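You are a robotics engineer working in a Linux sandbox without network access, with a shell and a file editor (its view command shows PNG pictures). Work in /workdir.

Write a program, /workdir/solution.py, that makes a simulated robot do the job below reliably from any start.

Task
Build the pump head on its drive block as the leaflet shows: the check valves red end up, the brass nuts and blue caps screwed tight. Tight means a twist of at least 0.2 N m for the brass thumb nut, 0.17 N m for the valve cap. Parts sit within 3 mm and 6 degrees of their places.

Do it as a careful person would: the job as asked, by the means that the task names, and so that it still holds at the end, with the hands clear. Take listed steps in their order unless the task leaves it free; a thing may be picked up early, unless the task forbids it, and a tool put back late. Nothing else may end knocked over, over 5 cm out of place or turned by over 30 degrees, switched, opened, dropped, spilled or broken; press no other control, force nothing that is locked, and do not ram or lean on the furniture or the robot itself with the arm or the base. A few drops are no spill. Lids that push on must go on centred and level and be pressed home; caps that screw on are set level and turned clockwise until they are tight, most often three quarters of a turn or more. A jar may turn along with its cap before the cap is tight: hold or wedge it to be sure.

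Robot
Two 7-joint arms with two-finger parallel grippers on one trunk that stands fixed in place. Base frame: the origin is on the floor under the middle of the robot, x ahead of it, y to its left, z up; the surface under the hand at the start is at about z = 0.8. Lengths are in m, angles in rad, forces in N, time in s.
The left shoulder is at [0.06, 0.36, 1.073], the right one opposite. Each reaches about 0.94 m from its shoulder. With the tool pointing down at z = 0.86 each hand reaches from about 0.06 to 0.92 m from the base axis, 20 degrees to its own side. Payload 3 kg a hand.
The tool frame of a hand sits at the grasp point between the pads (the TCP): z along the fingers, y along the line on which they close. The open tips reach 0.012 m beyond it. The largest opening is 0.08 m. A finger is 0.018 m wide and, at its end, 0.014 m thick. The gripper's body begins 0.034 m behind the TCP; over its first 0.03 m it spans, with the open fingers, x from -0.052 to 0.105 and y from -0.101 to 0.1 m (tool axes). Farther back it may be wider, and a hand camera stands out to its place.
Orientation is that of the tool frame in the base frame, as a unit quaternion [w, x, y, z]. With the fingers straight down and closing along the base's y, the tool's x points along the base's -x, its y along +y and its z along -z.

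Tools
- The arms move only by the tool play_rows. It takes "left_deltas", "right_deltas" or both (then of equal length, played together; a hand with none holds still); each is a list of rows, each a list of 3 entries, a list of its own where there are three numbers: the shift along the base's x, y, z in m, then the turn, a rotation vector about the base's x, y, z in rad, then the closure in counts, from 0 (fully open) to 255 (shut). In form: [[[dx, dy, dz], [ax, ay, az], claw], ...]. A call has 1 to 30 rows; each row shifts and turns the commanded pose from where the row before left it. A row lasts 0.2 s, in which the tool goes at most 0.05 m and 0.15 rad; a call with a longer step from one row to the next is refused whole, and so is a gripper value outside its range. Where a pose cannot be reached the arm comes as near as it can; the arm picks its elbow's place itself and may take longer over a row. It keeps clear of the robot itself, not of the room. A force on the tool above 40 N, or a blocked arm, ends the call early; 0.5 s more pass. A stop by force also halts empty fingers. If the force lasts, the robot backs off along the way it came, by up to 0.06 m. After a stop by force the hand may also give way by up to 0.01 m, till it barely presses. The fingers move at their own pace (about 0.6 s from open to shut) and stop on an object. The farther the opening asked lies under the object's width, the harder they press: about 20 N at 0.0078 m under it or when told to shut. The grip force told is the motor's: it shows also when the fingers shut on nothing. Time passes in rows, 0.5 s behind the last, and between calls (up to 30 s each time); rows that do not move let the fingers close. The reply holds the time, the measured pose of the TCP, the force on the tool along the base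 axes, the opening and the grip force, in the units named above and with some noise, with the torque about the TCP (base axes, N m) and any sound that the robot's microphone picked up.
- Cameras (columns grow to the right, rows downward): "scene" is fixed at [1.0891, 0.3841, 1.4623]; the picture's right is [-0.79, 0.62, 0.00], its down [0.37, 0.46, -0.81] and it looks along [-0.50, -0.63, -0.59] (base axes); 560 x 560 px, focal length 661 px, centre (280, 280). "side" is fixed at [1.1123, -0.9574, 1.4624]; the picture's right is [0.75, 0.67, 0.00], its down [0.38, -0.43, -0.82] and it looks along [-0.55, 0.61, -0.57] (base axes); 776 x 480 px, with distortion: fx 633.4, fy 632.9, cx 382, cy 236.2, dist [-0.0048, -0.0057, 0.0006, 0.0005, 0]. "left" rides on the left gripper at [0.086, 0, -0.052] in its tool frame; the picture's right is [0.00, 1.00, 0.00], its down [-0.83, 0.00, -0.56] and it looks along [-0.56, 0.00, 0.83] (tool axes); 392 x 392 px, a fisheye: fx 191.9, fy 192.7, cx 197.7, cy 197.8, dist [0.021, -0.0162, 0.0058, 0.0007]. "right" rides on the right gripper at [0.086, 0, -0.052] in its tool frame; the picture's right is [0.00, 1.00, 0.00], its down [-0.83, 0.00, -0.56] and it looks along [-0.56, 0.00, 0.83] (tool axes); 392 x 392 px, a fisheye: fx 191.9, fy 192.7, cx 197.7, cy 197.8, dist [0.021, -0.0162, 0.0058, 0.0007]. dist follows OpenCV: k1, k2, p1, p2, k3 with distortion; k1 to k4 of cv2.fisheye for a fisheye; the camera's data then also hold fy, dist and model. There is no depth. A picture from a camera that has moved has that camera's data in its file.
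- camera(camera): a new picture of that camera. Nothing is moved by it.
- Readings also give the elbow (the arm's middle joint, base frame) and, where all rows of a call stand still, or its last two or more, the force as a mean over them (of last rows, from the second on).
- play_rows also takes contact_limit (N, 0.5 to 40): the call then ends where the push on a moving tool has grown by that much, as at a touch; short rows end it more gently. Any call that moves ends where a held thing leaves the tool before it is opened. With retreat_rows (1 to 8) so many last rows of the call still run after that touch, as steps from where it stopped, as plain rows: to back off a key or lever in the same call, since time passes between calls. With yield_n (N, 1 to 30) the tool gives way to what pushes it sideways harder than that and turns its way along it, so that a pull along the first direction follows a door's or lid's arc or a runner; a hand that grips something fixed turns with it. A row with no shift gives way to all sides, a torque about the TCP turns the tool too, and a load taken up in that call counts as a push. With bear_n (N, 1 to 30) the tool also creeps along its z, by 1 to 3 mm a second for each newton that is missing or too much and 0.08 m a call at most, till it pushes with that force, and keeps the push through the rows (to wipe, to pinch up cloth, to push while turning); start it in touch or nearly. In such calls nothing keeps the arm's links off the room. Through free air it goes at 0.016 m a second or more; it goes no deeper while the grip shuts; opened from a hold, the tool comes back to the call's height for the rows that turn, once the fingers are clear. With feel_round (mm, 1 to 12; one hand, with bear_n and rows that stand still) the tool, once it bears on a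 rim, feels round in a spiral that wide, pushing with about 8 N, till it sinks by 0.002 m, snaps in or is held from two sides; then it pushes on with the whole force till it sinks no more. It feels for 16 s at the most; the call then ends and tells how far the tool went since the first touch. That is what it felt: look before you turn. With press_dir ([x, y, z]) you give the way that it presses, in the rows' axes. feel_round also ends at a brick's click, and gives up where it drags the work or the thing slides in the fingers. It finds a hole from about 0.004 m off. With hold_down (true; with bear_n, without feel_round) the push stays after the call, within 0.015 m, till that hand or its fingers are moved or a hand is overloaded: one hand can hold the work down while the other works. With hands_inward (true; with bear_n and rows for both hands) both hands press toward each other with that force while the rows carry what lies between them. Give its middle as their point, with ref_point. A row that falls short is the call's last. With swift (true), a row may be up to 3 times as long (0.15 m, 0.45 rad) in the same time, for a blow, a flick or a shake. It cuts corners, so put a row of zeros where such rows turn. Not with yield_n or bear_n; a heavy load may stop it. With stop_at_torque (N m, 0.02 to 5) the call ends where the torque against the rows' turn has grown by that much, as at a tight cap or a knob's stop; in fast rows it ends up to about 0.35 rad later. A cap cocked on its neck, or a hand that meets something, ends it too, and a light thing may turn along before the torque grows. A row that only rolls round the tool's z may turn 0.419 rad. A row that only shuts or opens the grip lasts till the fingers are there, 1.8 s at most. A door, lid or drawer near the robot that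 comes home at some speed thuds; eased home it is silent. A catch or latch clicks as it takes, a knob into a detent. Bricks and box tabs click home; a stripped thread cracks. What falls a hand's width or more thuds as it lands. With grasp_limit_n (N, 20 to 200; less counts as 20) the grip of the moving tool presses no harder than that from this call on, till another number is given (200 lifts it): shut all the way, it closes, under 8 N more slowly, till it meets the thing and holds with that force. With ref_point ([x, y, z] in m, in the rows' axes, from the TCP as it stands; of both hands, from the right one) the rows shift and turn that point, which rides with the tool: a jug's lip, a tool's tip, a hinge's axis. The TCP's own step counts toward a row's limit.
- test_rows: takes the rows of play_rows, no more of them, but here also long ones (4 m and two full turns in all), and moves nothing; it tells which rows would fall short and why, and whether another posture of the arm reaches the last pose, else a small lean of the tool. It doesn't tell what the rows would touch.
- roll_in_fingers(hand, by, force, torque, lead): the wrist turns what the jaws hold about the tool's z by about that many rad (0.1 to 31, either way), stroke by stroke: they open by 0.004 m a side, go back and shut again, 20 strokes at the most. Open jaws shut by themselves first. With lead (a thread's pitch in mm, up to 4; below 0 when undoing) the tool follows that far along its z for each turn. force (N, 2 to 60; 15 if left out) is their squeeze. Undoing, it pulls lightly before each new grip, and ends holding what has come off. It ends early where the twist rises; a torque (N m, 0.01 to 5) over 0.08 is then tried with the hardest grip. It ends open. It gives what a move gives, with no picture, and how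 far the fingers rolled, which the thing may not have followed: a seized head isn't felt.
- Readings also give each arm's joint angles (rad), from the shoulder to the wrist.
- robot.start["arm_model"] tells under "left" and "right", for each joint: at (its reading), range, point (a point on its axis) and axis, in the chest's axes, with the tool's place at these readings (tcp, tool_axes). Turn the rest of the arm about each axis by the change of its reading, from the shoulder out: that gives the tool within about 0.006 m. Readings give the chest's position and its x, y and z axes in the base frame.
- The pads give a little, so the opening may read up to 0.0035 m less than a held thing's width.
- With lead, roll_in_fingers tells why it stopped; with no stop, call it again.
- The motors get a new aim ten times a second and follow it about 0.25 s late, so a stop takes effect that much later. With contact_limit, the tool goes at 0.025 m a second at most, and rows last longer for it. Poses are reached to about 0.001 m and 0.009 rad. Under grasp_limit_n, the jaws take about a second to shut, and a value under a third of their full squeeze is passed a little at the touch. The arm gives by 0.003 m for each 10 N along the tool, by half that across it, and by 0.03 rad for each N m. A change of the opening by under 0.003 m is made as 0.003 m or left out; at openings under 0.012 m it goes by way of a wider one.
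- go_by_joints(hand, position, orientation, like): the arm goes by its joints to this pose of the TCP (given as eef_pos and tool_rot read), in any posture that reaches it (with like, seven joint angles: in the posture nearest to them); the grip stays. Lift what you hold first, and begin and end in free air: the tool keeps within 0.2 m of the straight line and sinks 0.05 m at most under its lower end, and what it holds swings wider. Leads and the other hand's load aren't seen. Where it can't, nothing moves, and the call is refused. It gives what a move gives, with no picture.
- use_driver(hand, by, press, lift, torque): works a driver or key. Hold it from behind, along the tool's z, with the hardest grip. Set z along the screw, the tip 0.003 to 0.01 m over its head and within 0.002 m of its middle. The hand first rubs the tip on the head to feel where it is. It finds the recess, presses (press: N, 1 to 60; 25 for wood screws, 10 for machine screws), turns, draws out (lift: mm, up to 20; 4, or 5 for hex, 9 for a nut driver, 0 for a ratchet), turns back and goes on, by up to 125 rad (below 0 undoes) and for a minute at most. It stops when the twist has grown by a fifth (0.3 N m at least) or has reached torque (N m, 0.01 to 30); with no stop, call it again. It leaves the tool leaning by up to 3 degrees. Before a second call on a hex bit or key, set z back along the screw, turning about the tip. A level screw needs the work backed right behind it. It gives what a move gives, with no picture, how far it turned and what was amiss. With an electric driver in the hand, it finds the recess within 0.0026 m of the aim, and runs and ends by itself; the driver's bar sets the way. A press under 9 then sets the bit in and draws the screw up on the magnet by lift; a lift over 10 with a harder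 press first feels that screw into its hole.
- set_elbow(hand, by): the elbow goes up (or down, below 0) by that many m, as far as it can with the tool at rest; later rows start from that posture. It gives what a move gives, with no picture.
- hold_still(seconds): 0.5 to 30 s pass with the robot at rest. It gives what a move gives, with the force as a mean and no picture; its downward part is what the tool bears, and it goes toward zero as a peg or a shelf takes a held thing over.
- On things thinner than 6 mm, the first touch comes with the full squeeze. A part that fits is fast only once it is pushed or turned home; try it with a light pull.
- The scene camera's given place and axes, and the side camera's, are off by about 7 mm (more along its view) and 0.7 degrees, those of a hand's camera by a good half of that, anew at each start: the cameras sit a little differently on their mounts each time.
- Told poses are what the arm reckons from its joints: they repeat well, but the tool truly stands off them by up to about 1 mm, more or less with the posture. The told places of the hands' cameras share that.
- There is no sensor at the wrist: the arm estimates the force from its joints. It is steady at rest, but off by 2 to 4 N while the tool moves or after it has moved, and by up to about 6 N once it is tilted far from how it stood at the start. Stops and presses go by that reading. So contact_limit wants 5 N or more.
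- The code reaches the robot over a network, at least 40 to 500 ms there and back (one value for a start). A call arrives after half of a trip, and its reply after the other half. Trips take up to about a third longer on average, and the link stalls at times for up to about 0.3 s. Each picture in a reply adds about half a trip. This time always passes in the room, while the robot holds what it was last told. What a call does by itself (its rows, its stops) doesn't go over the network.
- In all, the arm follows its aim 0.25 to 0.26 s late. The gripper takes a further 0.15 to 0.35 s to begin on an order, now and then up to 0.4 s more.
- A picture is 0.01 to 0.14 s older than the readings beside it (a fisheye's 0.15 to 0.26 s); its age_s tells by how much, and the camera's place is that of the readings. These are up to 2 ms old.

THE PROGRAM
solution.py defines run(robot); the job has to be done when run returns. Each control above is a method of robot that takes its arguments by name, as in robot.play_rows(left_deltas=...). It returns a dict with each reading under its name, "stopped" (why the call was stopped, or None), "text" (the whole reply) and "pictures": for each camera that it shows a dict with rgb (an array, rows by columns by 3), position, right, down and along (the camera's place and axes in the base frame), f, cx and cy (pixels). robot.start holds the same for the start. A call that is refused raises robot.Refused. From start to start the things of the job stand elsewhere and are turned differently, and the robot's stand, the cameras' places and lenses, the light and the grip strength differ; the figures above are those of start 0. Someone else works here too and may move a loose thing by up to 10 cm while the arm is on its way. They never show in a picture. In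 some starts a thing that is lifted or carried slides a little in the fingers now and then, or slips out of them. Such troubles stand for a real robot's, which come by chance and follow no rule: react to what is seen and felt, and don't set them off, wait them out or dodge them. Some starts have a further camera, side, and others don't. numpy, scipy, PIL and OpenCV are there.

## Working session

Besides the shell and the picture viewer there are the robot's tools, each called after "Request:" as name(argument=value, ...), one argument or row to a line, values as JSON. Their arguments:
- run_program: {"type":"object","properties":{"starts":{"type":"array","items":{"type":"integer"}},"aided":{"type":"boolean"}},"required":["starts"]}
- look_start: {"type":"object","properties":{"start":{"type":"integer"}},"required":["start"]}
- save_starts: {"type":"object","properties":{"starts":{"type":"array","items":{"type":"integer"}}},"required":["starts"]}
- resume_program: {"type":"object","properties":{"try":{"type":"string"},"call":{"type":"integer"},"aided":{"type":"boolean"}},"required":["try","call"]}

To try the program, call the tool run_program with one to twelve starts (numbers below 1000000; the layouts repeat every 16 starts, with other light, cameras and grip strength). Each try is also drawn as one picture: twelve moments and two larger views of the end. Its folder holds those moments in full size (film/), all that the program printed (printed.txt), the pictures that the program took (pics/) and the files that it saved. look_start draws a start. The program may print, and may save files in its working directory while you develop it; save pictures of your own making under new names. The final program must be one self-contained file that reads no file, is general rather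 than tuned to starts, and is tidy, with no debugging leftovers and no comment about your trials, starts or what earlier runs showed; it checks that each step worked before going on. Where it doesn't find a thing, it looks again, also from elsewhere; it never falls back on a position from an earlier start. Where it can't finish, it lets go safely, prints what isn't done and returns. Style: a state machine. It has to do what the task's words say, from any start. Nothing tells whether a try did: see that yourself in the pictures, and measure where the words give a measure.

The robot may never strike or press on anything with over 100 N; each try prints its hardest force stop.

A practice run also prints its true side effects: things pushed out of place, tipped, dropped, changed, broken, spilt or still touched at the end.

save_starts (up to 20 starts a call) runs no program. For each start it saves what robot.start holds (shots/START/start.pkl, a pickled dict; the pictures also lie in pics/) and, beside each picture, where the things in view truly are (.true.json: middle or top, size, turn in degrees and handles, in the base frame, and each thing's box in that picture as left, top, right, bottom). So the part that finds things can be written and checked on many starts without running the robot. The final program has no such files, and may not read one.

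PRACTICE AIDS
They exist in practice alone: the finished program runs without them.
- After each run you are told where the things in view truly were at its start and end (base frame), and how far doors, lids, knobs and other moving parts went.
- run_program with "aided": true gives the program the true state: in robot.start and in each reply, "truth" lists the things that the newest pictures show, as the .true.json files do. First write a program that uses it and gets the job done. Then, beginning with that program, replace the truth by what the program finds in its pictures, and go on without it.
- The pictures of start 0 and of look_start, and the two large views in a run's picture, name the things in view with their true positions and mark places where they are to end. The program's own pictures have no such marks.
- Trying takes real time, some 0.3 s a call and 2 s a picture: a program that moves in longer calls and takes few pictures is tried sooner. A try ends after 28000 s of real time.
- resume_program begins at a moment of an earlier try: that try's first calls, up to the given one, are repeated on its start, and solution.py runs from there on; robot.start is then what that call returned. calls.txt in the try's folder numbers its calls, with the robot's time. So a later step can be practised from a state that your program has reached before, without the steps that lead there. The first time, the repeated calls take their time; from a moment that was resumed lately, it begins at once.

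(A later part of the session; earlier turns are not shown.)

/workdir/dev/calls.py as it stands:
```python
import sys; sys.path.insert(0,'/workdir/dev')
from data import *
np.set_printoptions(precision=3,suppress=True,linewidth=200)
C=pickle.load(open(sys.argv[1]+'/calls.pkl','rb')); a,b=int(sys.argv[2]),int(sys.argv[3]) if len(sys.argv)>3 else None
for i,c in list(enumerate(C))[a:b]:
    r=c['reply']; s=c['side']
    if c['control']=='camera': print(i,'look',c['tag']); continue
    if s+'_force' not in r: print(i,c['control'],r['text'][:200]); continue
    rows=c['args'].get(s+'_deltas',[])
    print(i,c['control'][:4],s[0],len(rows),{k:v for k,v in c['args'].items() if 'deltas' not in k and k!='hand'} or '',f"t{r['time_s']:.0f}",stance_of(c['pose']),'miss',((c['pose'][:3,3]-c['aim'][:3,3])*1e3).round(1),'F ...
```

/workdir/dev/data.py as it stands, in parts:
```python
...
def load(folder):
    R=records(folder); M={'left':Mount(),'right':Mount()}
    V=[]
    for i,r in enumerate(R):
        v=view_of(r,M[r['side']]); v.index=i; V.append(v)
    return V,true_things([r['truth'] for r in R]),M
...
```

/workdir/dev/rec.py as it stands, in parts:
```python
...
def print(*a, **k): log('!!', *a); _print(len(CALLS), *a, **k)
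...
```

```bash
cd /workdir; grep -n -A14 "SCREW" runs/025_start7/log.txt | cut -c1-170 | head -120; ls runs/025_start7; cat runs/025_start7/printed.txt | head -20
```

```text
188: 329 SCREW t516 brass thumb nut@[ 0.6616 -0.2668  0.902 ]/-31.8 
189- 329   sector -3.7030 -0.7030 0.6616 -0.2669 0.9180 <true [-0.6 -0.2 -0.5] z0.902 yaw-138 tilt0>
190- 330   stroke 0.9000 <true [-0.6 -0.2 -0.5] z0.902 yaw133 tilt0>
191- 335   stroke 0.7000 <true [-0.6 -0.2 -0.5] z0.901 yaw-40 tilt0>
192- 340   stroke -0.6000 <true [-0.6 -0.2 -1.5] z0.901 yaw148 tilt0>
193- 345   stroke -0.4000 <true [-0.6 -0.2 -1.5] z0.9 yaw-24 tilt0>
194- 350   stroke 0.0000 <true [-0.6 -0.2 -2.5] z0.9 yaw164 tilt0>
195- 355   stroke 0.8000 <true [-0.6 -0.2 -2.5] z0.899 yaw-9 tilt0>
196- 360   stroke -0.2000 <true [-0.6 -0.2 -3.5] z0.899 yaw179 tilt0>
197- 365   stroke -0.2000 <true [-0.6 -0.2 -3.5] z0.898 yaw11 tilt0>
198- 370   stroke 0.3000 <true [-0.6 -0.2 -4.5] z0.898 yaw-162 tilt0>
199- 375   stroke 0.6000 <true [-0.6 -0.2 -4.5] z0.897 yaw26 tilt0>
200- 380   stroke 3.6000 <true [-0.6 -0.2 -5.5] z0.897 yaw-146 tilt0>
201- 385   stroke -0.6000 <true [-0.6 -0.2 -5.5] z0.896 yaw42 tilt0>
202- 390   stroke 0.1000 <true [-0.6 -0.2 -5.5] z0.896 yaw-130 tilt0>
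--
231: 449 SCREW t704 brass thumb nut@[ 0.7923 -0.2326  0.9013]/-15.5 
232- 449   sector -3.6840 -0.6840 0.7925 -0.2324 0.9173 <true [-0.3  0.7  0.2] z0.902 yaw134 tilt0>
233- 450   stroke 1.1000 <true [-0.3  0.7  0.2] z0.902 yaw44 tilt0>
234- 455   stroke 2.1000 <true [-0.3  0.7  0.2] z0.901 yaw-130 tilt0>
235- 460   stroke 1.0000 <true [-0.3  0.7 -0.8] z0.901 yaw58 tilt0>
236- 465   stroke 0.4000 <true [-0.3  0.7 -0.8] z0.9 yaw-113 tilt0>
237- 470   stroke 3.5000 <true [-0.3  0.7 -1.8] z0.9 yaw74 tilt0>
238- 475   stroke 1.2000 <true [-0.3  0.7 -1.8] z0.899 yaw-98 tilt0>
239- 480   stroke 1.3000 <true [-0.3  0.7 -2.8] z0.899 yaw91 tilt0>
240- 485   stroke -0.2000 <true [-0.3  0.7 -2.8] z0.898 yaw-78 tilt0>
241- 490   stroke 1.1000 <true [-0.3  0.7 -3.8] z0.898 yaw109 tilt0>
242- 495   stroke 0.1000 <true [-0.3  0.7 -3.8] z0.897 yaw-64 tilt0>
243- 500   stroke 2.0000 <true [-0.3  0.7 -4.8] z0.897 yaw124 tilt0>
244- 505   stroke 0.9000 <true [-0.3  0.7 -4.8] z0.896 yaw-48 tilt0>
245- 510   stroke 0.5000 <true [-0.3  0.7 -5.8] z0.896 yaw140 tilt0>
--
346: 691 SCREW t1077 valve cap@[ 0.7028 -0.2552  0.9085]/-15.7 
347- 691   sector -3.6951 -0.6951 0.7029 -0.2553 0.9325 <true [-0.8 -0.7 -0.5] z0.908 yaw-46 tilt0>
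348- 692   stroke 3.6000 <true [-0.8 -0.7 -0.5] z0.908 yaw-137 tilt0>
349- 697   stroke 2.8000 <true [-0.8 -0.7 -1.5] z0.907 yaw51 tilt0>
350- 702   stroke 0.4000 <true [-0.8 -0.7 -1.5] z0.907 yaw-121 tilt0>
351- 707   stroke 1.1000 <true [-0.8 -0.7 -2.5] z0.906 yaw69 tilt0>
352- 712   stroke 0.3000 <true [-0.8 -0.7 -3.5] z0.905 yaw-103 tilt0>
353- 717   stroke 0.5000 <true [-0.8 -0.7 -4.5] z0.904 yaw85 tilt0>
354- 722   stroke 0.6000 <true [-0.8 -0.7 -4.5] z0.904 yaw-71 tilt0>
355- 727   stroke 0.2000 <true [-0.8 -0.7 -4.5] z0.904 yaw-73 tilt0>
356- 728 TIGHTEN t1139 valve cap@[ 0.7029 -0.2553  0.904 ]/0.0 
357- 741   twist 0.0004 1.3000 True <true [-0.9 -0.7  0. ] z0.904 yaw-73 tilt0>
358- 746   twisted 24.2000 <true [-0.9 -0.7  0. ] z0.904 yaw-73 tilt0>
359- 747 INSPECT t1163 valve cap@[ 0.7029 -0.2553  0.9044]/0.0 
360- 754   measure drive block [-0.4 -0.  -0.3] merit 0.75 [#177 #178 #179] <true [ 0.2  0.1 -0.2] z0.8 yaw-165 tilt0>
--
385: 784 SCREW t1212 valve cap@[ 0.7509 -0.243   0.9085]/-30.9 
386- 784   sector -3.6891 -0.6891 0.7510 -0.2432 0.9325 <true [ 0.1 -0.  -0.5] z0.908 yaw15 tilt0>
387- 785   stroke 0.0000 <true [ 0.1 -0.  -0.5] z0.908 yaw-75 tilt0>
388- 790   stroke -0.6000 <true [ 0.1 -0.  -1.5] z0.907 yaw112 tilt0>
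389- 795   stroke 0.8000 <true [ 0.1 -0.  -1.5] z0.907 yaw-60 tilt0>
390- 800   stroke 0.6000 <true [ 0.1 -0.  -2.5] z0.906 yaw130 tilt0>
391- 805   stroke -0.1000 <true [ 0.1 -0.  -3.5] z0.905 yaw-42 tilt0>
392- 810   stroke 1.1000 <true [ 0.1 -0.  -4.5] z0.904 yaw146 tilt0>
393- 815   stroke 1.0000 <true [ 0.1 -0.  -4.5] z0.904 yaw-10 tilt0>
394- 820   stroke 0.4000 <true [ 0.1 -0.  -4.5] z0.904 yaw-11 tilt0>
395- 821 TIGHTEN t1274 valve cap@[ 0.751  -0.2432  0.904 ]/0.0 
396- 835   twist 0.0003 2.2000 True <true [0.  0.2 0. ] z0.904 yaw-11 tilt0>
397- 841   twisted 26.6000 <true [0.  0.2 0. ] z0.904 yaw-11 tilt0>
398- 842 INSPECT t1299 valve cap@[ 0.751  -0.2432  0.9043]/0.0 
399- 849   measure drive block [-0.2 -0.4 -0.3] merit 0.78 [#189 #190 #191] <true [ 0.2 -0.  -0.2] z0.8 yaw-165 tilt0>
calls.pkl
calls.txt
film
film.png
log.txt
pics
printed.txt
rec0.pkl
rec1.pkl
rec2.pkl
solution.py
928 all parts are fitted
```

View /workdir/start0/pics/000_scene.png

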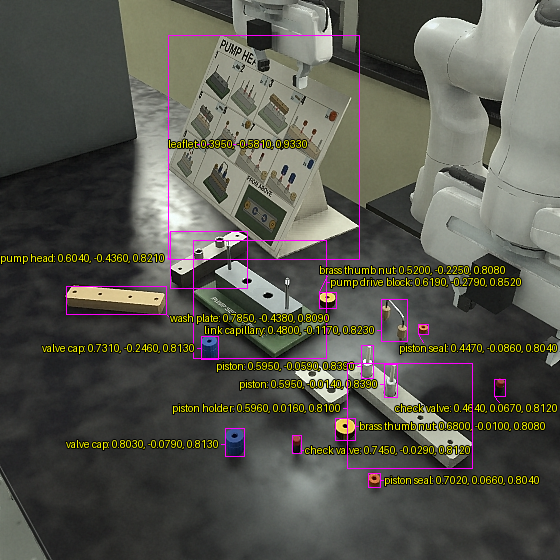

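```bash
cd /workdir; grep -h -B3 -A3 "TIGHTEN" runs/02[345]_start*/log.txt | grep -v -e INSPECT -e "^--" | cut -c1-130 | head -150
```

```text
 462   stroke -0.5000 <true [ 0.4 -0.6 -3.7] z0.897 yaw165 tilt0>
 467   stroke -1.0000 <true [ 0.4 -0.6 -3.7] z0.896 yaw-1 tilt0>
 472   stroke -1.8000 <true [ 0.4 -0.6 -4.7] z0.896 yaw-51 tilt0>
 473 TIGHTEN t810 brass thumb nut@[ 0.8516 -0.4052  0.8948]/0.0 
 488   twist 0.0016 4.0000 True <true [ 0.4 -0.8  0.7] z0.896 yaw-51 tilt0>
 495   twisted 24.7000 <true [ 0.4 -0.8  0.7] z0.896 yaw-51 tilt0>
 496 SCREW t840 brass thumb nut@[ 0.8516 -0.4052  0.8964]/0.0 
 511   stroke -1.8000 <true [ 0.4 -0.8 -0.9] z0.896 yaw-52 tilt0>
 516   stroke -0.4000 <true [ 0.4 -0.8 -0.9] z0.896 yaw-53 tilt0>
 521   stroke -0.8000 <true [ 0.4 -0.8 -0.9] z0.896 yaw-53 tilt0>
 522 TIGHTEN t887 brass thumb nut@[ 0.8516 -0.4052  0.8948]/0.0 
 537   twist 0.0015 2.4000 True <true [ 0.4 -0.8  0.7] z0.896 yaw-53 tilt0>
 544   twisted 25.4000 <true [ 0.4 -0.8  0.7] z0.896 yaw-53 tilt0>
 688   stroke 2.5000 <true [-0.1  0.1 -3.5] z0.896 yaw-169 tilt0>
 693   stroke 0.0000 <true [-0.1  0.1 -4.5] z0.896 yaw20 tilt0>
 698   stroke -1.2000 <true [-0.1  0.1 -4.5] z0.896 yaw-3 tilt0>
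 699 TIGHTEN t1223 brass thumb nut@[ 0.7302 -0.3449  0.8943]/0.0 
 712   twist 0.0022 2.3000 True <true [-0.2 -0.1  1.2] z0.896 yaw-3 tilt0>
 717   twisted 24.9000 <true [-0.2 -0.1  1.2] z0.896 yaw-4 tilt0>
 718 SCREW t1251 brass thumb nut@[ 0.7302 -0.3449  0.8965]/0.0 
 738   stroke 1.0000 <true [-0.2 -0.1 -1. ] z0.896 yaw-6 tilt0>
 743   stroke -1.1000 <true [-0.2 -0.1 -1. ] z0.896 yaw-6 tilt0>
 748   stroke -0.5000 <true [-0.2 -0.1 -1. ] z0.896 yaw-6 tilt0>
 749 TIGHTEN t1308 brass thumb nut@[ 0.7302 -0.3449  0.8943]/0.0 
 762   twist 0.0020 4.4000 True <true [-0.2 -0.1  1.2] z0.896 yaw-6 tilt0>
 767   twisted 25.5000 <true [-0.2 -0.1  1.2] z0.896 yaw-7 tilt0>
 768 SCREW t1337 brass thumb nut@[ 0.7302 -0.3449  0.8963]/0.0 
 788   stroke 0.0000 <true [-1.2 -0.1 -0.8] z0.896 yaw-8 tilt0>
 793   stroke -0.7000 <true [-1.2 -0.1 -0.8] z0.896 yaw-8 tilt0>
 798   stroke -0.3000 <true [-1.2 -0.1 -0.8] z0.896 yaw-8 tilt0>
 799 TIGHTEN t1395 brass thumb nut@[ 0.7302 -0.3449  0.8943]/0.0 
 812   twist 0.0020 27.4000 False <true [-1.2 -0.1  1.2] z0.896 yaw-9 tilt0>
 812   twisted 27.4000 <true [-1.2 -0.1  1.2] z0.896 yaw-9 tilt0>
 813 SCREW t1416 brass thumb nut@[ 0.7302 -0.3449  0.8963]/0.0 
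 833   stroke 0.1000 <true [-1.2 -0.1 -0.8] z0.896 yaw-9 tilt0>
 838   stroke -1.1000 <true [-1.2 -0.1 -0.8] z0.896 yaw-9 tilt0>
 843   stroke -0.2000 <true [-1.2 -0.1 -0.8] z0.896 yaw-9 tilt0>
 844 TIGHTEN t1472 brass thumb nut@[ 0.7302 -0.3449  0.8943]/0.0 
 857   twist 0.0021 1.1000 True <true [-1.2 -0.1  1.2] z0.896 yaw-9 tilt0>
 863   twisted 27.4000 <true [-1.2 -0.1  1.2] z0.896 yaw-9 tilt0>
 386   stroke 2.5000 <true [ 0.5 -0.4 -5.6] z0.896 yaw-146 tilt0>
 391   stroke -1.1000 <true [ 0.5 -0.4 -6.6] z0.896 yaw41 tilt0>
 396   stroke -0.9000 <true [-0.5 -0.4 -6.6] z0.896 yaw16 tilt0>
 397 TIGHTEN t666 brass thumb nut@[ 0.6228 -0.347   0.896 ]/0.0 
 409   twist 0.0002 1.8000 True <true [-0.8  0.  -0.5] z0.896 yaw15 tilt0>
 415   twisted 28.0000 <true [-0.8  0.  -0.5] z0.896 yaw3 tilt0>
 786   stroke 0.7000 <true [ 1.4  0.3 -4.3] z0.904 yaw122 tilt0>
 791   stroke -0.1000 <true [ 1.4  0.3 -4.3] z0.904 yaw-32 tilt0>
 796   stroke 0.2000 <true [ 1.4  0.3 -4.3] z0.904 yaw-33 tilt0>
 797 TIGHTEN t1250 valve cap@[ 0.6192 -0.3045  0.904 ]/0.0 
 812   twist 0.0001 1.4000 True <true [ 0.8  0.5 -0. ] z0.904 yaw-34 tilt0>
 817   twisted 24.3000 <true [ 0.8  0.5 -0. ] z0.904 yaw-34 tilt0>
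 898   stroke -0.6000 <true [ 0.7 -0.6 -4.3] z0.904 yaw-163 tilt0>
 903   stroke -0.7000 <true [ 0.7 -0.6 -4.3] z0.904 yaw-179 tilt0>
 908   stroke -0.3000 <true [ 0.7 -0.6 -4.3] z0.904 yaw-180 tilt0>
 909 TIGHTEN t1413 valve cap@[ 0.6168 -0.2536  0.904 ]/0.0 
 921   twist 0.0002 0.8000 True <true [ 0.2 -0.4 -0. ] z0.904 yaw-180 tilt0>
 926   twisted 24.3000 <true [ 0.2 -0.4 -0. ] z0.904 yaw179 tilt0>
 434   stroke 2.8000 <true [-0.  -0.6 -5.7] z0.896 yaw-42 tilt0>
 439   stroke 3.6000 <true [-0.  -0.6 -5.7] z0.896 yaw151 tilt0>
 444   stroke -0.5000 <true [-0.  -0.6 -6.7] z0.896 yaw108 tilt0>
 445 TIGHTEN t807 brass thumb nut@[ 0.6611 -0.3737  0.896 ]/0.0 
 458   twist 0.0004 6.7000 True <true [-0.1 -0.3 -0.5] z0.896 yaw108 tilt0>
 463   twisted 23.0000 <true [-0.1 -0.3 -0.5] z0.896 yaw103 tilt0>
 554   stroke 1.7000 <true [ 5.6 -2.  -4.6] z0.897 yaw-44 tilt0>
 559   stroke 4.8000 <true [ 1.6 -3.  -4.6] z0.897 yaw-135 tilt0>
 564   stroke 0.7000 <true [ 5.6 -3.  -5.6] z0.897 yaw139 tilt0>
 565 TIGHTEN t1008 brass thumb nut@[ 0.6624 -0.2385  0.896 ]/0.0 
 581   twist 0.0014 1.0000 True <true [ 4.6 -2.5  0.5] z0.897 yaw105 tilt0>
 587   twisted 23.1000 <true [ 4.6 -2.5  0.5] z0.897 yaw59 tilt0>
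 720   stroke 0.7000 <true [-0.6 -0.3 -4.3] z0.904 yaw23 tilt0>
 725   stroke 1.5000 <true [-0.6 -0.3 -4.3] z0.904 yaw-134 tilt0>
 730   stroke 1.0000 <true [-0.6 -0.3 -4.3] z0.904 yaw-136 tilt0>
 731 TIGHTEN t1252 valve cap@[ 0.6658 -0.2831  0.904 ]/0.0 
 746   twist 0.0004 1.5000 True <true [-0.8  0.1 -0. ] z0.904 yaw-136 tilt0>
 752   twisted 27.5000 <true [-0.8  0.1 -0. ] z0.904 yaw-136 tilt0>
 812   stroke 0.1000 <true [-0.5  2.1 -2.1] z0.907 yaw-144 tilt0>
 817   stroke 0.1000 <true [-4.5  2.1 -2.1] z0.907 yaw156 tilt0>
 822   stroke -0.3000 <true [-2.5  2.1 -2.1] z0.906 yaw123 tilt0>
 823 TIGHTEN t1399 valve cap@[ 0.6638 -0.3313  0.904 ]/0.0 
 835   twist 0.0030 3.2000 True <true [-2.8  2.3  2. ] z0.906 yaw88 tilt0>
 841   twisted 27.9000 <true [-2.8  2.3  2. ] z0.906 yaw42 tilt0>
 842 SCREW t1425 valve cap@[ 0.6638 -0.3313  0.907 ]/0.0 
 875   sector -3.8024 -0.8024 0.6725 -0.3269 0.9280 <true [ 0.5 -1.1  1. ] z0.905 yaw-122 tilt0>
 880   stroke -0.8000 <true [ 0.5 -1.1  1. ] z0.905 yaw66 tilt0>
 885   stroke 0.9000 <true [ 0.5 -1.1  1. ] z0.905 yaw22 tilt0>
 886 TIGHTEN t1501 valve cap@[ 0.6725 -0.3269  0.904 ]/0.0 
 900   twist 0.0009 20.5000 False <true [ 0.5 -1.1 -0. ] z0.904 yaw-58 tilt0>
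 900   twisted 20.5000 <true [ 0.5 -1.1 -0. ] z0.904 yaw-58 tilt0>
 901 SCREW t1522 valve cap@[ 0.6725 -0.3269  0.9049]/0.0 
 906   stroke 3.5000 <true [ 0.5 -1.1 -0.9] z0.904 yaw-160 tilt0>
 911   stroke -0.9000 <true [ 0.5 -1.1 -0.9] z0.904 yaw-162 tilt0>
 916   stroke 0.4000 <true [-0.5 -1.1 -0.9] z0.904 yaw-162 tilt0>
 917 TIGHTEN t1548 valve cap@[ 0.6725 -0.3269  0.904 ]/0.0 
 929   twist 0.0004 2.6000 True <true [-0.5 -1.1 -0. ] z0.904 yaw-162 tilt0>
 935   twisted 24.3000 <true [-0.5 -1.1 -0. ] z0.904 yaw-162 tilt0>
 385   stroke -0.6000 <true [-0.6 -0.2 -5.5] z0.896 yaw42 tilt0>
 390   stroke 0.1000 <true [-0.6 -0.2 -5.5] z0.896 yaw-130 tilt0>
 395   stroke 1.0000 <true [-0.6 -0.2 -6.5] z0.896 yaw-165 tilt0>
 396 TIGHTEN t626 brass thumb nut@[ 0.6616 -0.2669  0.896 ]/0.0 
 409   twist 0.0003 1.8000 True <true [-0.6 -0.1 -0.5] z0.896 yaw-165 tilt0>
 415   twisted 25.3000 <true [-0.6 -0.1 -0.5] z0.896 yaw-171 tilt0>
 505   stroke 0.9000 <true [-0.3  0.7 -4.8] z0.896 yaw-48 tilt0>
 510   stroke 0.5000 <true [-0.3  0.7 -5.8] z0.896 yaw140 tilt0>
 515   stroke 0.7000 <true [-0.3  0.7 -5.8] z0.896 yaw111 tilt0>
 516 TIGHTEN t817 brass thumb nut@[ 0.7925 -0.2324  0.896 ]/0.0 
 531   twist 0.0003 3.1000 True <true [-0.5  0.4 -0.5] z0.896 yaw110 tilt0>
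 538   twisted 26.2000 <true [-0.5  0.4 -0.5] z0.896 yaw101 tilt0>
 717   stroke 0.5000 <true [-0.8 -0.7 -4.5] z0.904 yaw85 tilt0>
 722   stroke 0.6000 <true [-0.8 -0.7 -4.5] z0.904 yaw-71 tilt0>
 727   stroke 0.2000 <true [-0.8 -0.7 -4.5] z0.904 yaw-73 tilt0>
 728 TIGHTEN t1139 valve cap@[ 0.7029 -0.2553  0.904 ]/0.0 
 741   twist 0.0004 1.3000 True <true [-0.9 -0.7  0. ] z0.904 yaw-73 tilt0>
 746   twisted 24.2000 <true [-0.9 -0.7  0. ] z0.904 yaw-73 tilt0>
 810   stroke 1.1000 <true [ 0.1 -0.  -4.5] z0.904 yaw146 tilt0>
 815   stroke 1.0000 <true [ 0.1 -0.  -4.5] z0.904 yaw-10 tilt0>
 820   stroke 0.4000 <true [ 0.1 -0.  -4.5] z0.904 yaw-11 tilt0>
 821 TIGHTEN t1274 valve cap@[ 0.751  -0.2432  0.904 ]/0.0 
 835   twist 0.0003 2.2000 True <true [0.  0.2 0. ] z0.904 yaw-11 tilt0>
 841   twisted 26.6000 <true [0.  0.2 0. ] z0.904 yaw-11 tilt0>
```

```bash
cd /workdir; python3 dev/calls.py runs/025_start7 318 412 | cut -c1-200
```

```text
318 look carry
319 play r 5  t503 [ 0.692 -0.214  0.967 -2.106 -0.004  0.   ] miss [ 33.9 -20.   20.3] F [-1.7, -1.7, -0.1] w 0.0248 q  
320 look carry
321 play r 5  t505 [ 0.661 -0.266  0.947 -2.106 -0.004  0.   ] miss [-31.2 -51.2 -19.3] F [-1.7, 0.3, -0.5] w 0.0248 q  
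322 look carry
323 play r 5 {'contact_limit': 7} t508 [ 0.661 -0.267  0.926 -2.106 -0.004  0.   ] miss [ -0.3  -0.6 -20.3] F [-2.1, -0.8, -1.4] w 0.0248 q  
324 play r 1  t508 [ 0.661 -0.266  0.926 -2.106 -0.004  0.   ] miss [-0.   0.8  0.4] F [-1.9, -1.0, -0.5] w 0.0248 q  
325 play r 2  t509 [ 0.661 -0.267  0.925 -2.11  -0.001  0.003] miss [-0.  -0.5 -0.3] F [-1.6, 0.6, -0.2] w 0.0248 q  
326 look insert
327 play r 3 {'contact_limit': 7} t511 [ 0.661 -0.267  0.918 -2.118  0.001  0.002] miss [ 0.4 -0.1 -6.9] F [-0.5, -0.5, 0.7] w 0.0248 q  stopped in row 3 (right hand): the force on the tool changed by
328 play r 3 {'bear_n': 8, 'press_dir': [0, 0, -1], 'feel_round': 3} t516 [ 0.662 -0.267  0.918 -2.127 -0.003  0.002] miss [ 0.1  0.  -0.1] F [-0.8, -0.1, 1.1] w 0.0248 q  stopped in row 3 (right hand
329 play r 5  t518 [ 0.662 -0.267  0.918  2.589 -0.004  0.001] miss [ 0.  -0.2 -0.2] F [-2.4, 1.2, 0.9] w 0.0248 q  
330 play r 1  t519 [ 0.662 -0.267  0.918  2.578 -0.004 -0.001] miss [ 0.  -0.2  0.1] F [-2.3, 1.2, 0.4] w 0.0328 q  
331 play r 9  t522 [ 0.662 -0.267  0.918 -0.693 -0.001  0.002] miss [ 0.1  0.4 -0.1] F [-1.5, -0.4, 0.5] w 0.0328 q  
332 play r 1  t523 [ 0.662 -0.267  0.918 -0.7    0.001  0.004] miss [ 0.   0.3 -0.3] F [-1.1, 0.1, 0.1] w 0.0328 q  
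333 play r 1  t524 [ 0.662 -0.267  0.917 -0.7   -0.001  0.002] miss [ 0.   0.1 -0.8] F [-1.6, -0.5, 0.2] w 0.025 q  
334 play r 9  t526 [ 0.662 -0.267  0.916  2.576 -0.002  0.001] miss [ 0.   0.  -1.2] F [-1.4, -0.8, 0.7] w 0.025 q  
335 play r 1  t527 [ 0.662 -0.267  0.916  2.58  -0.002  0.001] miss [ 0.   0.  -0.8] F [-1.0, -1.0, 0.8] w 0.0331 q  
336 play r 9  t530 [ 0.661 -0.267  0.916 -0.698  0.    -0.006] miss [-0.1  0.4 -1.1] F [-0.8, 0.2, 0.0] w 0.0331 q  
337 play r 1  t531 [ 0.661 -0.267  0.916 -0.707 -0.    -0.004] miss [-0.2  0.1 -1. ] F [-0.5, -0.3, -0.7] w 0.0331 q  
338 play r 1  t532 [ 0.661 -0.267  0.916 -0.698  0.    -0.006] miss [-0.4 -0.1 -0.9] F [-2.0, -0.8, 0.4] w 0.0254 q  
339 play r 9  t534 [ 0.662 -0.267  0.916  2.582  0.002 -0.001] miss [ 0.   0.  -1.3] F [-2.5, -0.1, -0.6] w 0.0254 q  
340 play r 1  t535 [ 0.662 -0.267  0.916  2.582  0.003 -0.003] miss [ 0.   0.  -0.7] F [-2.1, -0.3, -0.5] w 0.0322 q  
341 play r 9  t538 [ 0.661 -0.267  0.915 -0.692  0.001 -0.002] miss [-0.2  0.4 -1.5] F [-1.3, 0.2, -0.3] w 0.0322 q  
342 play r 1  t539 [ 0.661 -0.267  0.915 -0.7    0.003 -0.001] miss [-0.1  0.1 -1.3] F [-1.2, -0.4, -0.6] w 0.0322 q  
343 play r 1  t540 [ 0.661 -0.267  0.915 -0.7    0.003 -0.001] miss [-0.2  0.  -1.3] F [-1.3, -0.3, -0.8] w 0.025 q  
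344 play r 9  t542 [ 0.661 -0.267  0.915  2.576 -0.001 -0.002] miss [-0.3  0.1 -1.8] F [-1.4, -0.4, -0.4] w 0.025 q  
345 play r 1  t544 [ 0.661 -0.267  0.915  2.578 -0.001 -0.002] miss [-0.2  0.1 -1.2] F [-1.1, -0.5, -0.5] w 0.0331 q  
346 play r 9  t546 [ 0.661 -0.266  0.914 -0.696  0.003 -0.001] miss [-0.4  0.7 -1.9] F [-2.4, 0.1, -0.7] w 0.0331 q  
347 play r 1  t547 [ 0.661 -0.267  0.914 -0.705  0.004 -0.   ] miss [-0.5  0.4 -1.9] F [-2.4, 0.6, 0.2] w 0.0331 q  
348 play r 1  t548 [ 0.661 -0.267  0.914 -0.705  0.003 -0.003] miss [-0.6  0.3 -1.9] F [-2.5, -0.2, 0.1] w 0.0248 q  
349 play r 9  t550 [ 0.662 -0.267  0.914  2.578  0.     0.   ] miss [ 0.2 -0.4 -2.4] F [-1.3, -1.7, 0.0] w 0.0248 q  
350 play r 1  t552 [ 0.662 -0.267  0.914  2.58   0.     0.   ] miss [ 0.2 -0.4 -1.9] F [-1.0, -1.1, 0.0] w 0.0328 q  
351 play r 9  t554 [ 0.662 -0.267  0.914 -0.7    0.005 -0.002] miss [ 0.1 -0.1 -0.1] F [-1.1, -0.8, 0.6] w 0.0328 q  
352 play r 1  t555 [ 0.661 -0.266  0.916 -0.707  0.005 -0.002] miss [-0.5  1.   1.9] F [-1.3, -0.6, -1.2] w 0.0328 q  
353 play r 1  t556 [ 0.661 -0.267  0.916 -0.698  0.005 -0.002] miss [-0.2  0.  -0.2] F [-0.4, 0.1, -0.9] w 0.0252 q  
354 play r 9  t559 [ 0.661 -0.267  0.915  2.574  0.001 -0.002] miss [-0.2  0.  -0.7] F [-2.5, -2.6, 0.8] w 0.0252 q  
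355 play r 1  t560 [ 0.661 -0.267  0.915  2.578  0.001 -0.002] miss [-0.2  0.  -0.2] F [-2.2, 0.1, 0.8] w 0.0322 q  
356 play r 9  t562 [ 0.661 -0.266  0.915 -0.694  0.005 -0.002] miss [-0.1  1.  -0.8] F [-2.0, 0.3, 0.0] w 0.0322 q  
357 play r 1  t563 [ 0.662 -0.266  0.914 -0.702  0.003 -0.001] miss [ 0.   0.8 -0.9] F [-1.7, -0.6, 0.3] w 0.0322 q  
358 play r 1  t564 [ 0.661 -0.267  0.915 -0.702  0.003 -0.003] miss [-0.6  0.2 -0.8] F [-3.0, -2.1, 1.3] w 0.0254 q  
359 play r 9  t567 [ 0.662 -0.267  0.914  2.58   0.001 -0.004] miss [ 0.3 -0.1 -1.1] F [-1.2, -2.6, -0.2] w 0.0254 q  
360 play r 1  t568 [ 0.662 -0.266  0.914  2.578  0.001 -0.004] miss [ 0.3  0.8 -0.7] F [-1.0, 0.2, -0.8] w 0.0322 q  
361 play r 9  t571 [ 0.662 -0.266  0.914 -0.693 -0.    -0.   ] miss [ 0.3  1.  -1. ] F [0.4, -0.7, 1.3] w 0.0322 q  
362 play r 1  t571 [ 0.662 -0.266  0.914 -0.7   -0.     0.   ] miss [ 0.3  0.7 -1.2] F [0.0, -0.5, 0.7] w 0.0322 q  
363 play r 1  t573 [ 0.662 -0.267  0.914 -0.7   -0.     0.   ] miss [ 0.  -0.2 -1.1] F [-3.0, -1.6, 1.6] w 0.025 q  
364 play r 9  t575 [ 0.662 -0.267  0.913  2.578 -0.004 -0.001] miss [ 0.3 -0.4 -1.5] F [-2.5, -3.5, -0.2] w 0.0248 q  
365 play r 1  t577 [ 0.662 -0.266  0.913  2.576 -0.004 -0.001] miss [ 0.2  0.8 -1.3] F [-0.8, 0.0, -1.4] w 0.0328 q  
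366 play r 9  t579 [ 0.662 -0.267  0.913 -0.694  0.    -0.   ] miss [ 0.2 -0.4 -0.2] F [-0.3, -0.3, -0.6] w 0.0328 q  
367 play r 1  t580 [ 0.662 -0.268  0.914 -0.702 -0.002 -0.001] miss [ 0.  -1.7  0.7] F [-0.6, 1.0, 0.5] w 0.0328 q  
368 play r 1  t581 [ 0.662 -0.267  0.914 -0.7    0.005  0.004] miss [ 0.  -0.5 -0.8] F [-2.4, 0.7, 0.3] w 0.025 q  
369 play r 9  t584 [ 0.661 -0.267  0.913  2.584  0.004 -0.001] miss [-0.7 -0.2 -1.1] F [-3.0, -0.7, 0.3] w 0.025 q  
370 play r 1  t585 [ 0.661 -0.267  0.913  2.587  0.004 -0.001] miss [-0.7 -0.2 -0.5] F [-3.0, -1.4, 0.4] w 0.0329 q  
371 play r 9  t588 [ 0.661 -0.267  0.913 -0.692  0.004 -0.001] miss [-1.   0.  -0.5] F [-1.6, -0.9, 0.9] w 0.0329 q  
372 play r 1  t589 [ 0.661 -0.267  0.913 -0.7    0.004 -0.001] miss [-0.9 -0.1 -0.4] F [-1.5, -0.8, 0.3] w 0.0329 q  
373 play r 1  t590 [ 0.661 -0.267  0.913 -0.7    0.004 -0.001] miss [-0.9  0.  -0.4] F [-1.5, -0.8, 0.4] w 0.0254 q  
374 play r 9  t592 [ 0.662 -0.267  0.913  2.582  0.008  0.002] miss [ 0.3 -0.4 -1. ] F [-1.1, 0.0, 0.6] w 0.0254 q  
375 play r 1  t594 [ 0.662 -0.267  0.913  2.582  0.008  0.002] miss [ 0.3 -0.4 -0.6] F [-1.4, -0.4, 0.3] w 0.0324 q  
376 play r 9  t596 [ 0.661 -0.267  0.912 -0.688  0.004 -0.001] miss [-0.6  0.1 -1.2] F [-1.5, -0.5, -0.4] w 0.0324 q  
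377 play r 1  t597 [ 0.661 -0.267  0.912 -0.696  0.004 -0.001] miss [-0.5  0.  -1. ] F [-1.1, -1.4, -1.1] w 0.0324 q  
378 play r 1  t598 [ 0.661 -0.267  0.912 -0.696  0.004 -0.001] miss [-0.5  0.1 -1. ] F [-1.2, -1.1, -0.5] w 0.0252 q  
379 play r 9  t601 [ 0.661 -0.267  0.912  2.58   0.004  0.001] miss [-0.2 -0.1 -1.5] F [-2.5, -1.3, 3.6] w 0.0252 q  
380 play r 1  t602 [ 0.661 -0.268  0.912  2.584  0.004  0.001] miss [-0.3 -0.6 -1.3] F [-1.4, -2.0, 0.2] w 0.0322 q  
381 play r 9  t604 [ 0.661 -0.267  0.911 -0.685  0.008  0.003] miss [-0.7  0.3 -1.6] F [-2.5, -0.8, 0.5] w 0.0322 q  
382 play r 1  t605 [ 0.661 -0.267  0.911 -0.694  0.008  0.003] miss [-0.6 -0.4 -1.5] F [-1.1, -0.8, -0.3] w 0.0322 q  
383 play r 1  t606 [ 0.661 -0.267  0.911 -0.694  0.008  0.003] miss [-0.5 -0.2 -1.5] F [-0.1, 0.2, -1.1] w 0.0248 q  
384 play r 9  t609 [ 0.661 -0.267  0.911  2.584  0.004 -0.001] miss [-0.2 -0.5 -1.9] F [-1.4, -1.4, -0.6] w 0.0248 q  
385 play r 1  t610 [ 0.661 -0.267  0.911  2.582  0.006 -0.   ] miss [-0.1 -0.5 -1.4] F [-1.1, -1.3, -0.7] w 0.0328 q  
386 play r 9  t612 [ 0.661 -0.268  0.91  -0.692  0.009 -0.001] miss [-0.9 -1.1 -2.2] F [-0.3, -0.2, 0.9] w 0.0328 q  
387 play r 1  t613 [ 0.661 -0.268  0.91  -0.7    0.009 -0.001] miss [-0.8 -0.8 -2. ] F [0.0, -0.3, 0.7] w 0.0328 q  
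388 play r 1  t614 [ 0.661 -0.267  0.911 -0.7    0.009 -0.001] miss [-0.5 -0.3 -1.8] F [-0.1, -0.5, 0.2] w 0.025 q  
389 play r 9  t617 [ 0.661 -0.267  0.91   2.587  0.005 -0.003] miss [-0.4 -0.4 -2.3] F [-0.6, -0.3, 0.1] w 0.025 q  
390 play r 1  t618 [ 0.661 -0.267  0.91   2.589  0.005 -0.003] miss [-0.4 -0.4 -1.8] F [-0.3, -0.3, -0.3] w 0.0331 q  
391 play r 9  t620 [ 0.661 -0.268  0.91  -0.698  0.001  0.003] miss [-0.4 -0.5 -0.4] F [-1.2, -0.4, 0.2] w 0.0331 q  
392 play r 1  t621 [ 0.662 -0.267  0.912 -0.704  0.001  0.003] miss [0.4 0.3 1.4] F [-0.8, -1.6, 1.3] w 0.0331 q  
393 play r 1  t622 [ 0.661 -0.267  0.912 -0.704  0.001  0.003] miss [-0.2 -0.5 -0.4] F [-1.2, -2.3, 1.0] w 0.0254 q  
394 play r 8  t625 [ 0.662 -0.268  0.912  2.945 -0.004 -0.   ] miss [ 0.5 -0.6 -0.4] F [-1.7, -0.2, 1.0] w 0.0254 q  
395 play r 1  t626 [ 0.662 -0.267  0.911  2.945 -0.004 -0.   ] miss [ 0.1 -0.2 -0.5] F [-1.3, -0.2, 0.3] w 0.0322 q  
396 play r 4  t628 [ 0.661 -0.267  0.932  2.945 -0.004 -0.   ] miss [-0.4 -0.3 20.1] F [-0.6, -0.8, 0.6] w 0.0322 q  
397 play r 8  t630 [ 0.661 -0.267  0.933 -0.698  0.002  0.001] miss [-0.1  0.4 -0.2] F [-0.5, 0.1, 1.3] w 0.0322 q  
398 play r 1  t631 [ 0.662 -0.267  0.933 -0.705  0.003  0.003] miss [0.1 0.  0. ] F [-0.6, 0.1, 1.0] w 0.0322 q  
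399 play r 1  t632 [ 0.662 -0.267  0.933 -0.705  0.003  0.003] miss [0.1 0.  0. ] F [-0.6, 0.1, 1.0] w 0.0164 q  
400 play r 1  t633 [ 0.662 -0.267  0.933 -0.705  0.003  0.003] miss [0.1 0.  0. ] F [-0.6, 0.1, 1.0] w 0.0164 q  
401 play r 1  t634 [ 0.662 -0.267  0.929 -0.705  0.003  0.003] miss [ 0.1 -0.2 -3.9] F [-0.6, -1.9, 0.6] w 0.0164 q  
402 play r 1  t634 [ 0.662 -0.267  0.925 -0.705  0.003  0.003] miss [ 0.2  0.1 -3.8] F [-1.2, 0.1, 1.2] w 0.0164 q  
403 play r 1  t635 [ 0.662 -0.267  0.925 -0.707  0.003  0.003] miss [ 0.3  0.2 -0.1] F [-3.3, -0.3, 8.0] w 0.0166 q  
404 play r 1  t636 [ 0.662 -0.267  0.925 -0.707  0.004  0.001] miss [0.3 0.2 3.5] F [-5.3, -0.6, 13.7] w 0.0167 q  
405 play r 1  t637 [ 0.662 -0.267  0.925 -0.707  0.006  0.002] miss [0.4 0.3 7. ] F [-8.2, -1.1, 21.3] w 0.0169 q  
406 play r 1  t638 [ 0.662 -0.267  0.925 -0.707  0.006  0.002] miss [ 0.4  0.4 10.7] F [-9.2, -1.6, 23.2] w 0.0169 q  
407 play r 1  t638 [ 0.662 -0.267  0.925 -0.707  0.006  0.002] miss [ 0.4  0.4 12.1] F [-9.9, -1.4, 25.2] w 0.0171 q  
408 play r 21 {'stop_at_torque': 0.23} t640 [ 0.664 -0.269  0.925 -0.92   0.004  0.002] miss [ 2.4 -2.2 13.2] F [-1.9, 0.9, 1.8] w 0.0164 q  stopped in row 4 (right hand): the torque grew by the amoun
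409 play r 1  t641 [ 0.664 -0.269  0.925 -0.92   0.005  0.003] miss [0.1 0.1 0. ] F [-3.4, -0.2, 7.8] w 0.0166 q  
410 play r 1  t642 [ 0.664 -0.269  0.925 -0.92   0.003  0.004] miss [0.2 0.2 3.6] F [-5.3, -0.5, 13.6] w 0.0169 q  
411 play r 1  t643 [ 0.664 -0.269  0.925 -0.92   0.004  0.002] miss [0.4 0.3 7.3] F [-7.6, -1.5, 21.7] w 0.0173 q  
```

```bash
cd /workdir; grep -h '!!' runs/02[2345]_start*/log.txt | cut -c6-150 | sed 's/[0-9.]\+/N/g' | sort | uniq -c | sort -rn | head -30; echo; grep -h -B1 "felt" runs/02[45]_start*/log.txt | grep -v "^--" | cut -c1-120 | head -60; ls shots
```

```text
     16 !! not done: a valve cap is not fitted
     16 !! not done: a check valve is not fitted
     14 !! not done: a piston seal is not fitted
     14 !! not done: a brass thumb nut is not fitted
     14 !! no piston is known
     11 !! survey: the left arm did not get through (out of reach)
     10 !! set_down: the piston is not in the fingers
      9 !! not done: a piston is not fitted
      8 !! not done: a link capillary is not fitted
      7 !! pick: the piston has slid in the fingers
      7 !! pick: the brass thumb nut is not between the fingers
      7 !! not done: a wash plate is not fitted
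      7 !! not done: a pump head is not fitted
      6 !! the piston is not where it was
      6 !! insert: the piston has slid in the fingers
      4 !! carry: the piston has slid in the fingers
      3 !! time_s: N
      3 !! survey: the left arm has no clear way
      3 !! set_down: the piston has slid in the fingers
      3 !! pick: the check valve has slid in the fingers
      3 !! leaflet []
      3 !! insert: the check valve has slid in the fingers
      3 !! holder [([N, N, N], N, N)]
      3 !! carry: the right arm did not get through (stopped in row N (right hand): the held thing left the tool; the commanded pose is now the measured 
      3 !! all parts are fitted
      2 !! set_down: the right arm fell short
      2 !! holder []
      2 !! hN stopped in row N (right hand): the arm was blocked (forearm on something outside); the commanded pose is now the measured one z N m
      2 !! hN  z N miss [N N N] elb [ N  -N   N] mod [ N -N  N] real gap N F [-N N -N] []
      2 !! None [-N N N]

 404   insert 0.1015 -0.7000 <true [0.4 0.4 1.2] z0.902 yaw-25 tilt0>
 405   felt 0.1014 0.6000 <true [0.4 0.4 1.3] z0.902 yaw-26 tilt0>
 630   insert 0.1021 -1.1000 <true [0.  0.2 1.2] z0.902 yaw16 tilt0>
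 631   felt 0.1018 0.3000 <true [-0.1  0.1  1.5] z0.902 yaw15 tilt0>
1091 !! not done: a link capillary is not fitted
1091 !! not done: a brass thumb nut was not felt to be tight
 329   insert 0.1021 -0.8000 <true [ 0.5 -0.4 -0.6] z0.902 yaw35 tilt0>
 330   felt 0.1021 -1.4000 <true [ 0.5 -0.4 -0.6] z0.902 yaw34 tilt0>
 452   insert 0.1023 0.1000 <true [ 0.5 -0.  -0.8] z0.902 yaw-70 tilt0>
 453   felt 0.0989 -1.5000 <true [1.1 0.4 2.6] z0.902 yaw-70 tilt0>
 759   insert 0.1085 1.7000 <true [ 1.  -0.1 -0.5] z0.908 yaw-13 tilt0>
 760   felt 0.1083 0.0000 <true [ 1.4  0.3 -0.3] z0.908 yaw-17 tilt0>
 851   insert 0.1084 -1.6000 <true [ 0.7 -0.6 -0.4] z0.908 yaw-158 tilt0>
 852   felt 0.1083 0.1000 <true [ 0.7 -0.6 -0.3] z0.908 yaw-158 tilt0>
 377   insert 0.1022 0.5000 <true [ 0.  -0.7 -0.7] z0.902 yaw139 tilt0>
 378   felt 0.1022 1.4000 <true [-0.  -0.6 -0.7] z0.902 yaw139 tilt0>
 497   insert 0.1021 0.7000 <true [-0.4  0.  -0.6] z0.902 yaw149 tilt0>
 498   felt 0.1021 1.1000 <true [-0.4  0.  -0.6] z0.902 yaw149 tilt0>
 693   insert 0.1083 2.6000 <true [-0.5 -0.2 -0.3] z0.908 yaw-107 tilt0>
 694   felt 0.1083 2.5000 <true [-0.6 -0.3 -0.3] z0.908 yaw-108 tilt0>
 785   insert 0.1097 4.6000 <true [ 0.4 -0.8  0.3] z0.91 yaw-147 tilt0>
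 786   felt 0.1091 1.7000 <true [-1.5 -1.9 -1.1] z0.908 yaw-135 tilt0>
 328   insert 0.1021 0.7000 <true [-0.4 -0.2 -0.6] z0.902 yaw-137 tilt0>
 329   felt 0.1020 1.1000 <true [-0.6 -0.2 -0.5] z0.902 yaw-138 tilt0>
 448   insert 0.1020 -0.1000 <true [-0.5  0.6 -0.5] z0.902 yaw133 tilt0>
 449   felt 0.1013 0.6000 <true [-0.3  0.7  0.2] z0.902 yaw134 tilt0>
 690   insert 0.1085 0.9000 <true [-0.7 -0.7 -0.5] z0.908 yaw-46 tilt0>
 691   felt 0.1085 1.3000 <true [-0.8 -0.7 -0.5] z0.908 yaw-46 tilt0>
 783   insert 0.1085 -0.8000 <true [ 0.2 -0.  -0.5] z0.908 yaw15 tilt0>
 784   felt 0.1085 -0.5000 <true [ 0.1 -0.  -0.5] z0.908 yaw15 tilt0>
0
1
10
11
12
13
14
15
2
3
4
5
6
7
8
9
```

```bash
cd /workdir; grep -n -B6 -A10 "leaves\|left the\|not in the fingers" runs/025_start2/log.txt | cut -c1-200 | head -60; python3 - <<'E'
import pickle
for run in ('024_start7','024_start9','025_start2','025_start9'):
    C=pickle.load(open(f'/workdir/runs/{run}/calls.pkl','rb'))
    k=0
    for i,c in enumerate(C):
        r=c['reply']; s=c['side']
        if c['held'] and r.get(s+'_grip_width',1)<0.008 and k<3:
            k+=1; print(run,i,c['control'],r[s+'_grip_width'],r[s+'_gripper_force'],c['pose'][:3,3].round(3),(r['stopped'] or '')[:150])
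E
```

```text
21-  92   measure piston [ 0.3  0.3 -0.4] merit 0.67 [#36 #37 #38] <true [ 0.3 -0.2  0.4] z0.806 yaw97 tilt0>
22-  92 PICK t214 piston@[ 0.5517 -0.1268  0.806 ]/97.3 
23- 100   between sup 0.61 #39 <true [ 0.3 -0.2 -0. ] z0.806 yaw97 tilt0>
24- 103   hold [0.11 0.37 0.28] sup 0.68 w 0.0128 [#40] <true [ 0.  -0.2 -0.2] z0.831 yaw97 tilt1>
25- 103     slide 0.70 [-0.2  0.   0.4] [0. 0. 0.]
26- 103 CARRY t228 piston@[ 0.5519 -0.1259  0.8312]/97.2 
27: 104 !! carry: the right arm did not get through (stopped in row 4 (right hand): the held thing left the tool; the commanded pose is now the measured one)
28- 104 RECOVER t230 piston@[ 0.5518 -0.1262  0.926 ]/97.2 
29- 105 SEARCH t232 piston@[ 0.5518 -0.1262  0.926 ]/97.2 
30- 116   measure piston holder [ 0.3 -0.4  1.1] merit 0.84 [#42 #43 #44 #45] <true [-0.3 -0.1 -1.1] z0.8 yaw97 tilt0>
31- 116   measure piston [-0.1  0.1  0.3] merit 0.65 [#42 #43 #44 #45] <true [ 0.2 -0.6 -0.3] z0.806 yaw97 tilt0>
32- 116   measure piston [0.8 0.4 1.3] merit 0.08 [#42 #43 #44 #45] <true [  -6.6   42.8 -121.3] z0.806 yaw97 tilt0>
33- 116   stock piston [0.19[ 0.729 -0.321] 0.16[ 0.564 -0.261] 0.16[ 0.58 -0.26] 0.14[ 0.73  -0.033] 0.14[ 0.552 -0.127] 0.13[ 0.733 -0.047]] <true [  -5.8   43.2 -120. ] z0.806 yaw97 tilt0>
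34- 116 PLAN t251 piston@[ 0.5518 -0.1262  0.926 ]/97.2 
35- 116 APPROACH t251 piston@[ 0.5458 -0.0824  0.806 ]/97.2 right [ 0.546 -0.082  0.843  4.315  0.     0.   ] spot None
36- 122   measure piston [ 0.2  0.2 -0. ] merit 0.64 [#46 #47 #48] <true [-0.  -0.8  0. ] z0.806 yaw97 tilt0>
37- 122 PICK t260 piston@[ 0.546  -0.0822  0.806 ]/97.2 
--
388- 835   twist 0.0030 3.2000 True <true [-2.8  2.3  2. ] z0.906 yaw88 tilt0>
389- 841   twisted 27.9000 <true [-2.8  2.3  2. ] z0.906 yaw42 tilt0>
390- 842 SCREW t1425 valve cap@[ 0.6638 -0.3313  0.907 ]/0.0 
391- 842   sector -3.8089 -0.8089 0.6638 -0.3313 0.9310 <true [-2.8  2.3 -1. ] z0.906 yaw52 tilt0>
392- 847   stroke 4.3000 <true [-1.8  2.3 -1. ] z0.906 yaw-114 tilt0>
393- 852   stroke 9.8000 <true [6.2 1.3 1. ] z0.907 yaw68 tilt4>
394: 857 !! screw: the right wrist did not get round (stopped in row 5 (right hand): the held thing left the tool; the commanded pose is now the measured one)
395- 857 RECOVER t1452 valve cap@[ 0.6638 -0.3313  0.907 ]/0.0 
396- 858 SEARCH t1454 valve cap@[ 0.6638 -0.3313  0.907 ]/0.0 
397- 869   measure drive block [0.1 5.9 1.7] merit 0.36 [#190 #191 #192 #193] <true [ 9.8 -1.1 -2.2] z0.8 yaw89 tilt0>
398- 869   block [0.36[ 0.673 -0.303] 0.21[ 0.675 -0.235] 0.16[ 0.606 -0.3  ]] <true [ 9.2  3.3 -2. ] z0.905 yaw-122 tilt0>
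399- 869   stock piston [0.19[ 0.495 -0.478] 0.18[ 0.569 -0.151] 0.18[ 0.692 -0.138] 0.18[ 0.501 -0.455] 0.17[ 0.546 -0.083] 0.16[ 0.514 -0.472]] <true [ 9.2  3.3 -2. ] z0.905 yaw-122 tilt0>
400- 869 INSPECT t1473 valve cap@[ 0.6638 -0.3313  0.907 ]/0.0 
401- 875   measure drive block [9.6 5.3 0.1] merit 0.67 [#194 #195 #196] <true [ 0.1 -0.3 -0.6] z0.8 yaw89 tilt0>
402- 875   measure pump head [-0.2 -1.1  0.6] merit 0.75 [#194 #195 #196] <true [-0.  -1.4 -0.6] z0.868 yaw88 tilt0>
403- 875   seated 0.7865 [ 0.0002 -0.0003  0.0014] [#194 #195 #196] <true [-1.1 -2.  -2. ] z0.905 yaw-122 tilt0>
404- 875 SCREW t1482 valve cap@[ 0.6725 -0.3269  0.904 ]/-1.7 
024_start7 134 play_rows 0.0 23.8 [ 0.581 -0.038  0.908] stopped in row 5 (right hand): the held thing left the tool; the commanded pose is now the measured one
024_start9 103 play_rows 0.0 20.5 [ 0.609 -0.051  0.969] stopped in row 7 (right hand): the held thing left the tool; the commanded pose is now the measured one
025_start2 103 play_rows 0.0 29.8 [ 0.552 -0.127  0.963] stopped in row 4 (right hand): the held thing left the tool; the commanded pose is now the measured one
025_start9 136 play_rows 0.0044 26.5 [ 0.602 -0.003  0.867] 
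025_start9 138 play_rows 0.0046 26.9 [0.5   0.08  0.861] stopped in row 12 (right hand): the force on the tool passed its limit at 40 N (the readings are from after the stop); the commanded pose is now the m
025_start9 139 play_rows 0.0046 27.6 [0.501 0.08  0.861] stopped in row 9 (right hand): the force on the tool passed its limit at 40 N (the readings are from after the stop); the commanded pose is now the me
```

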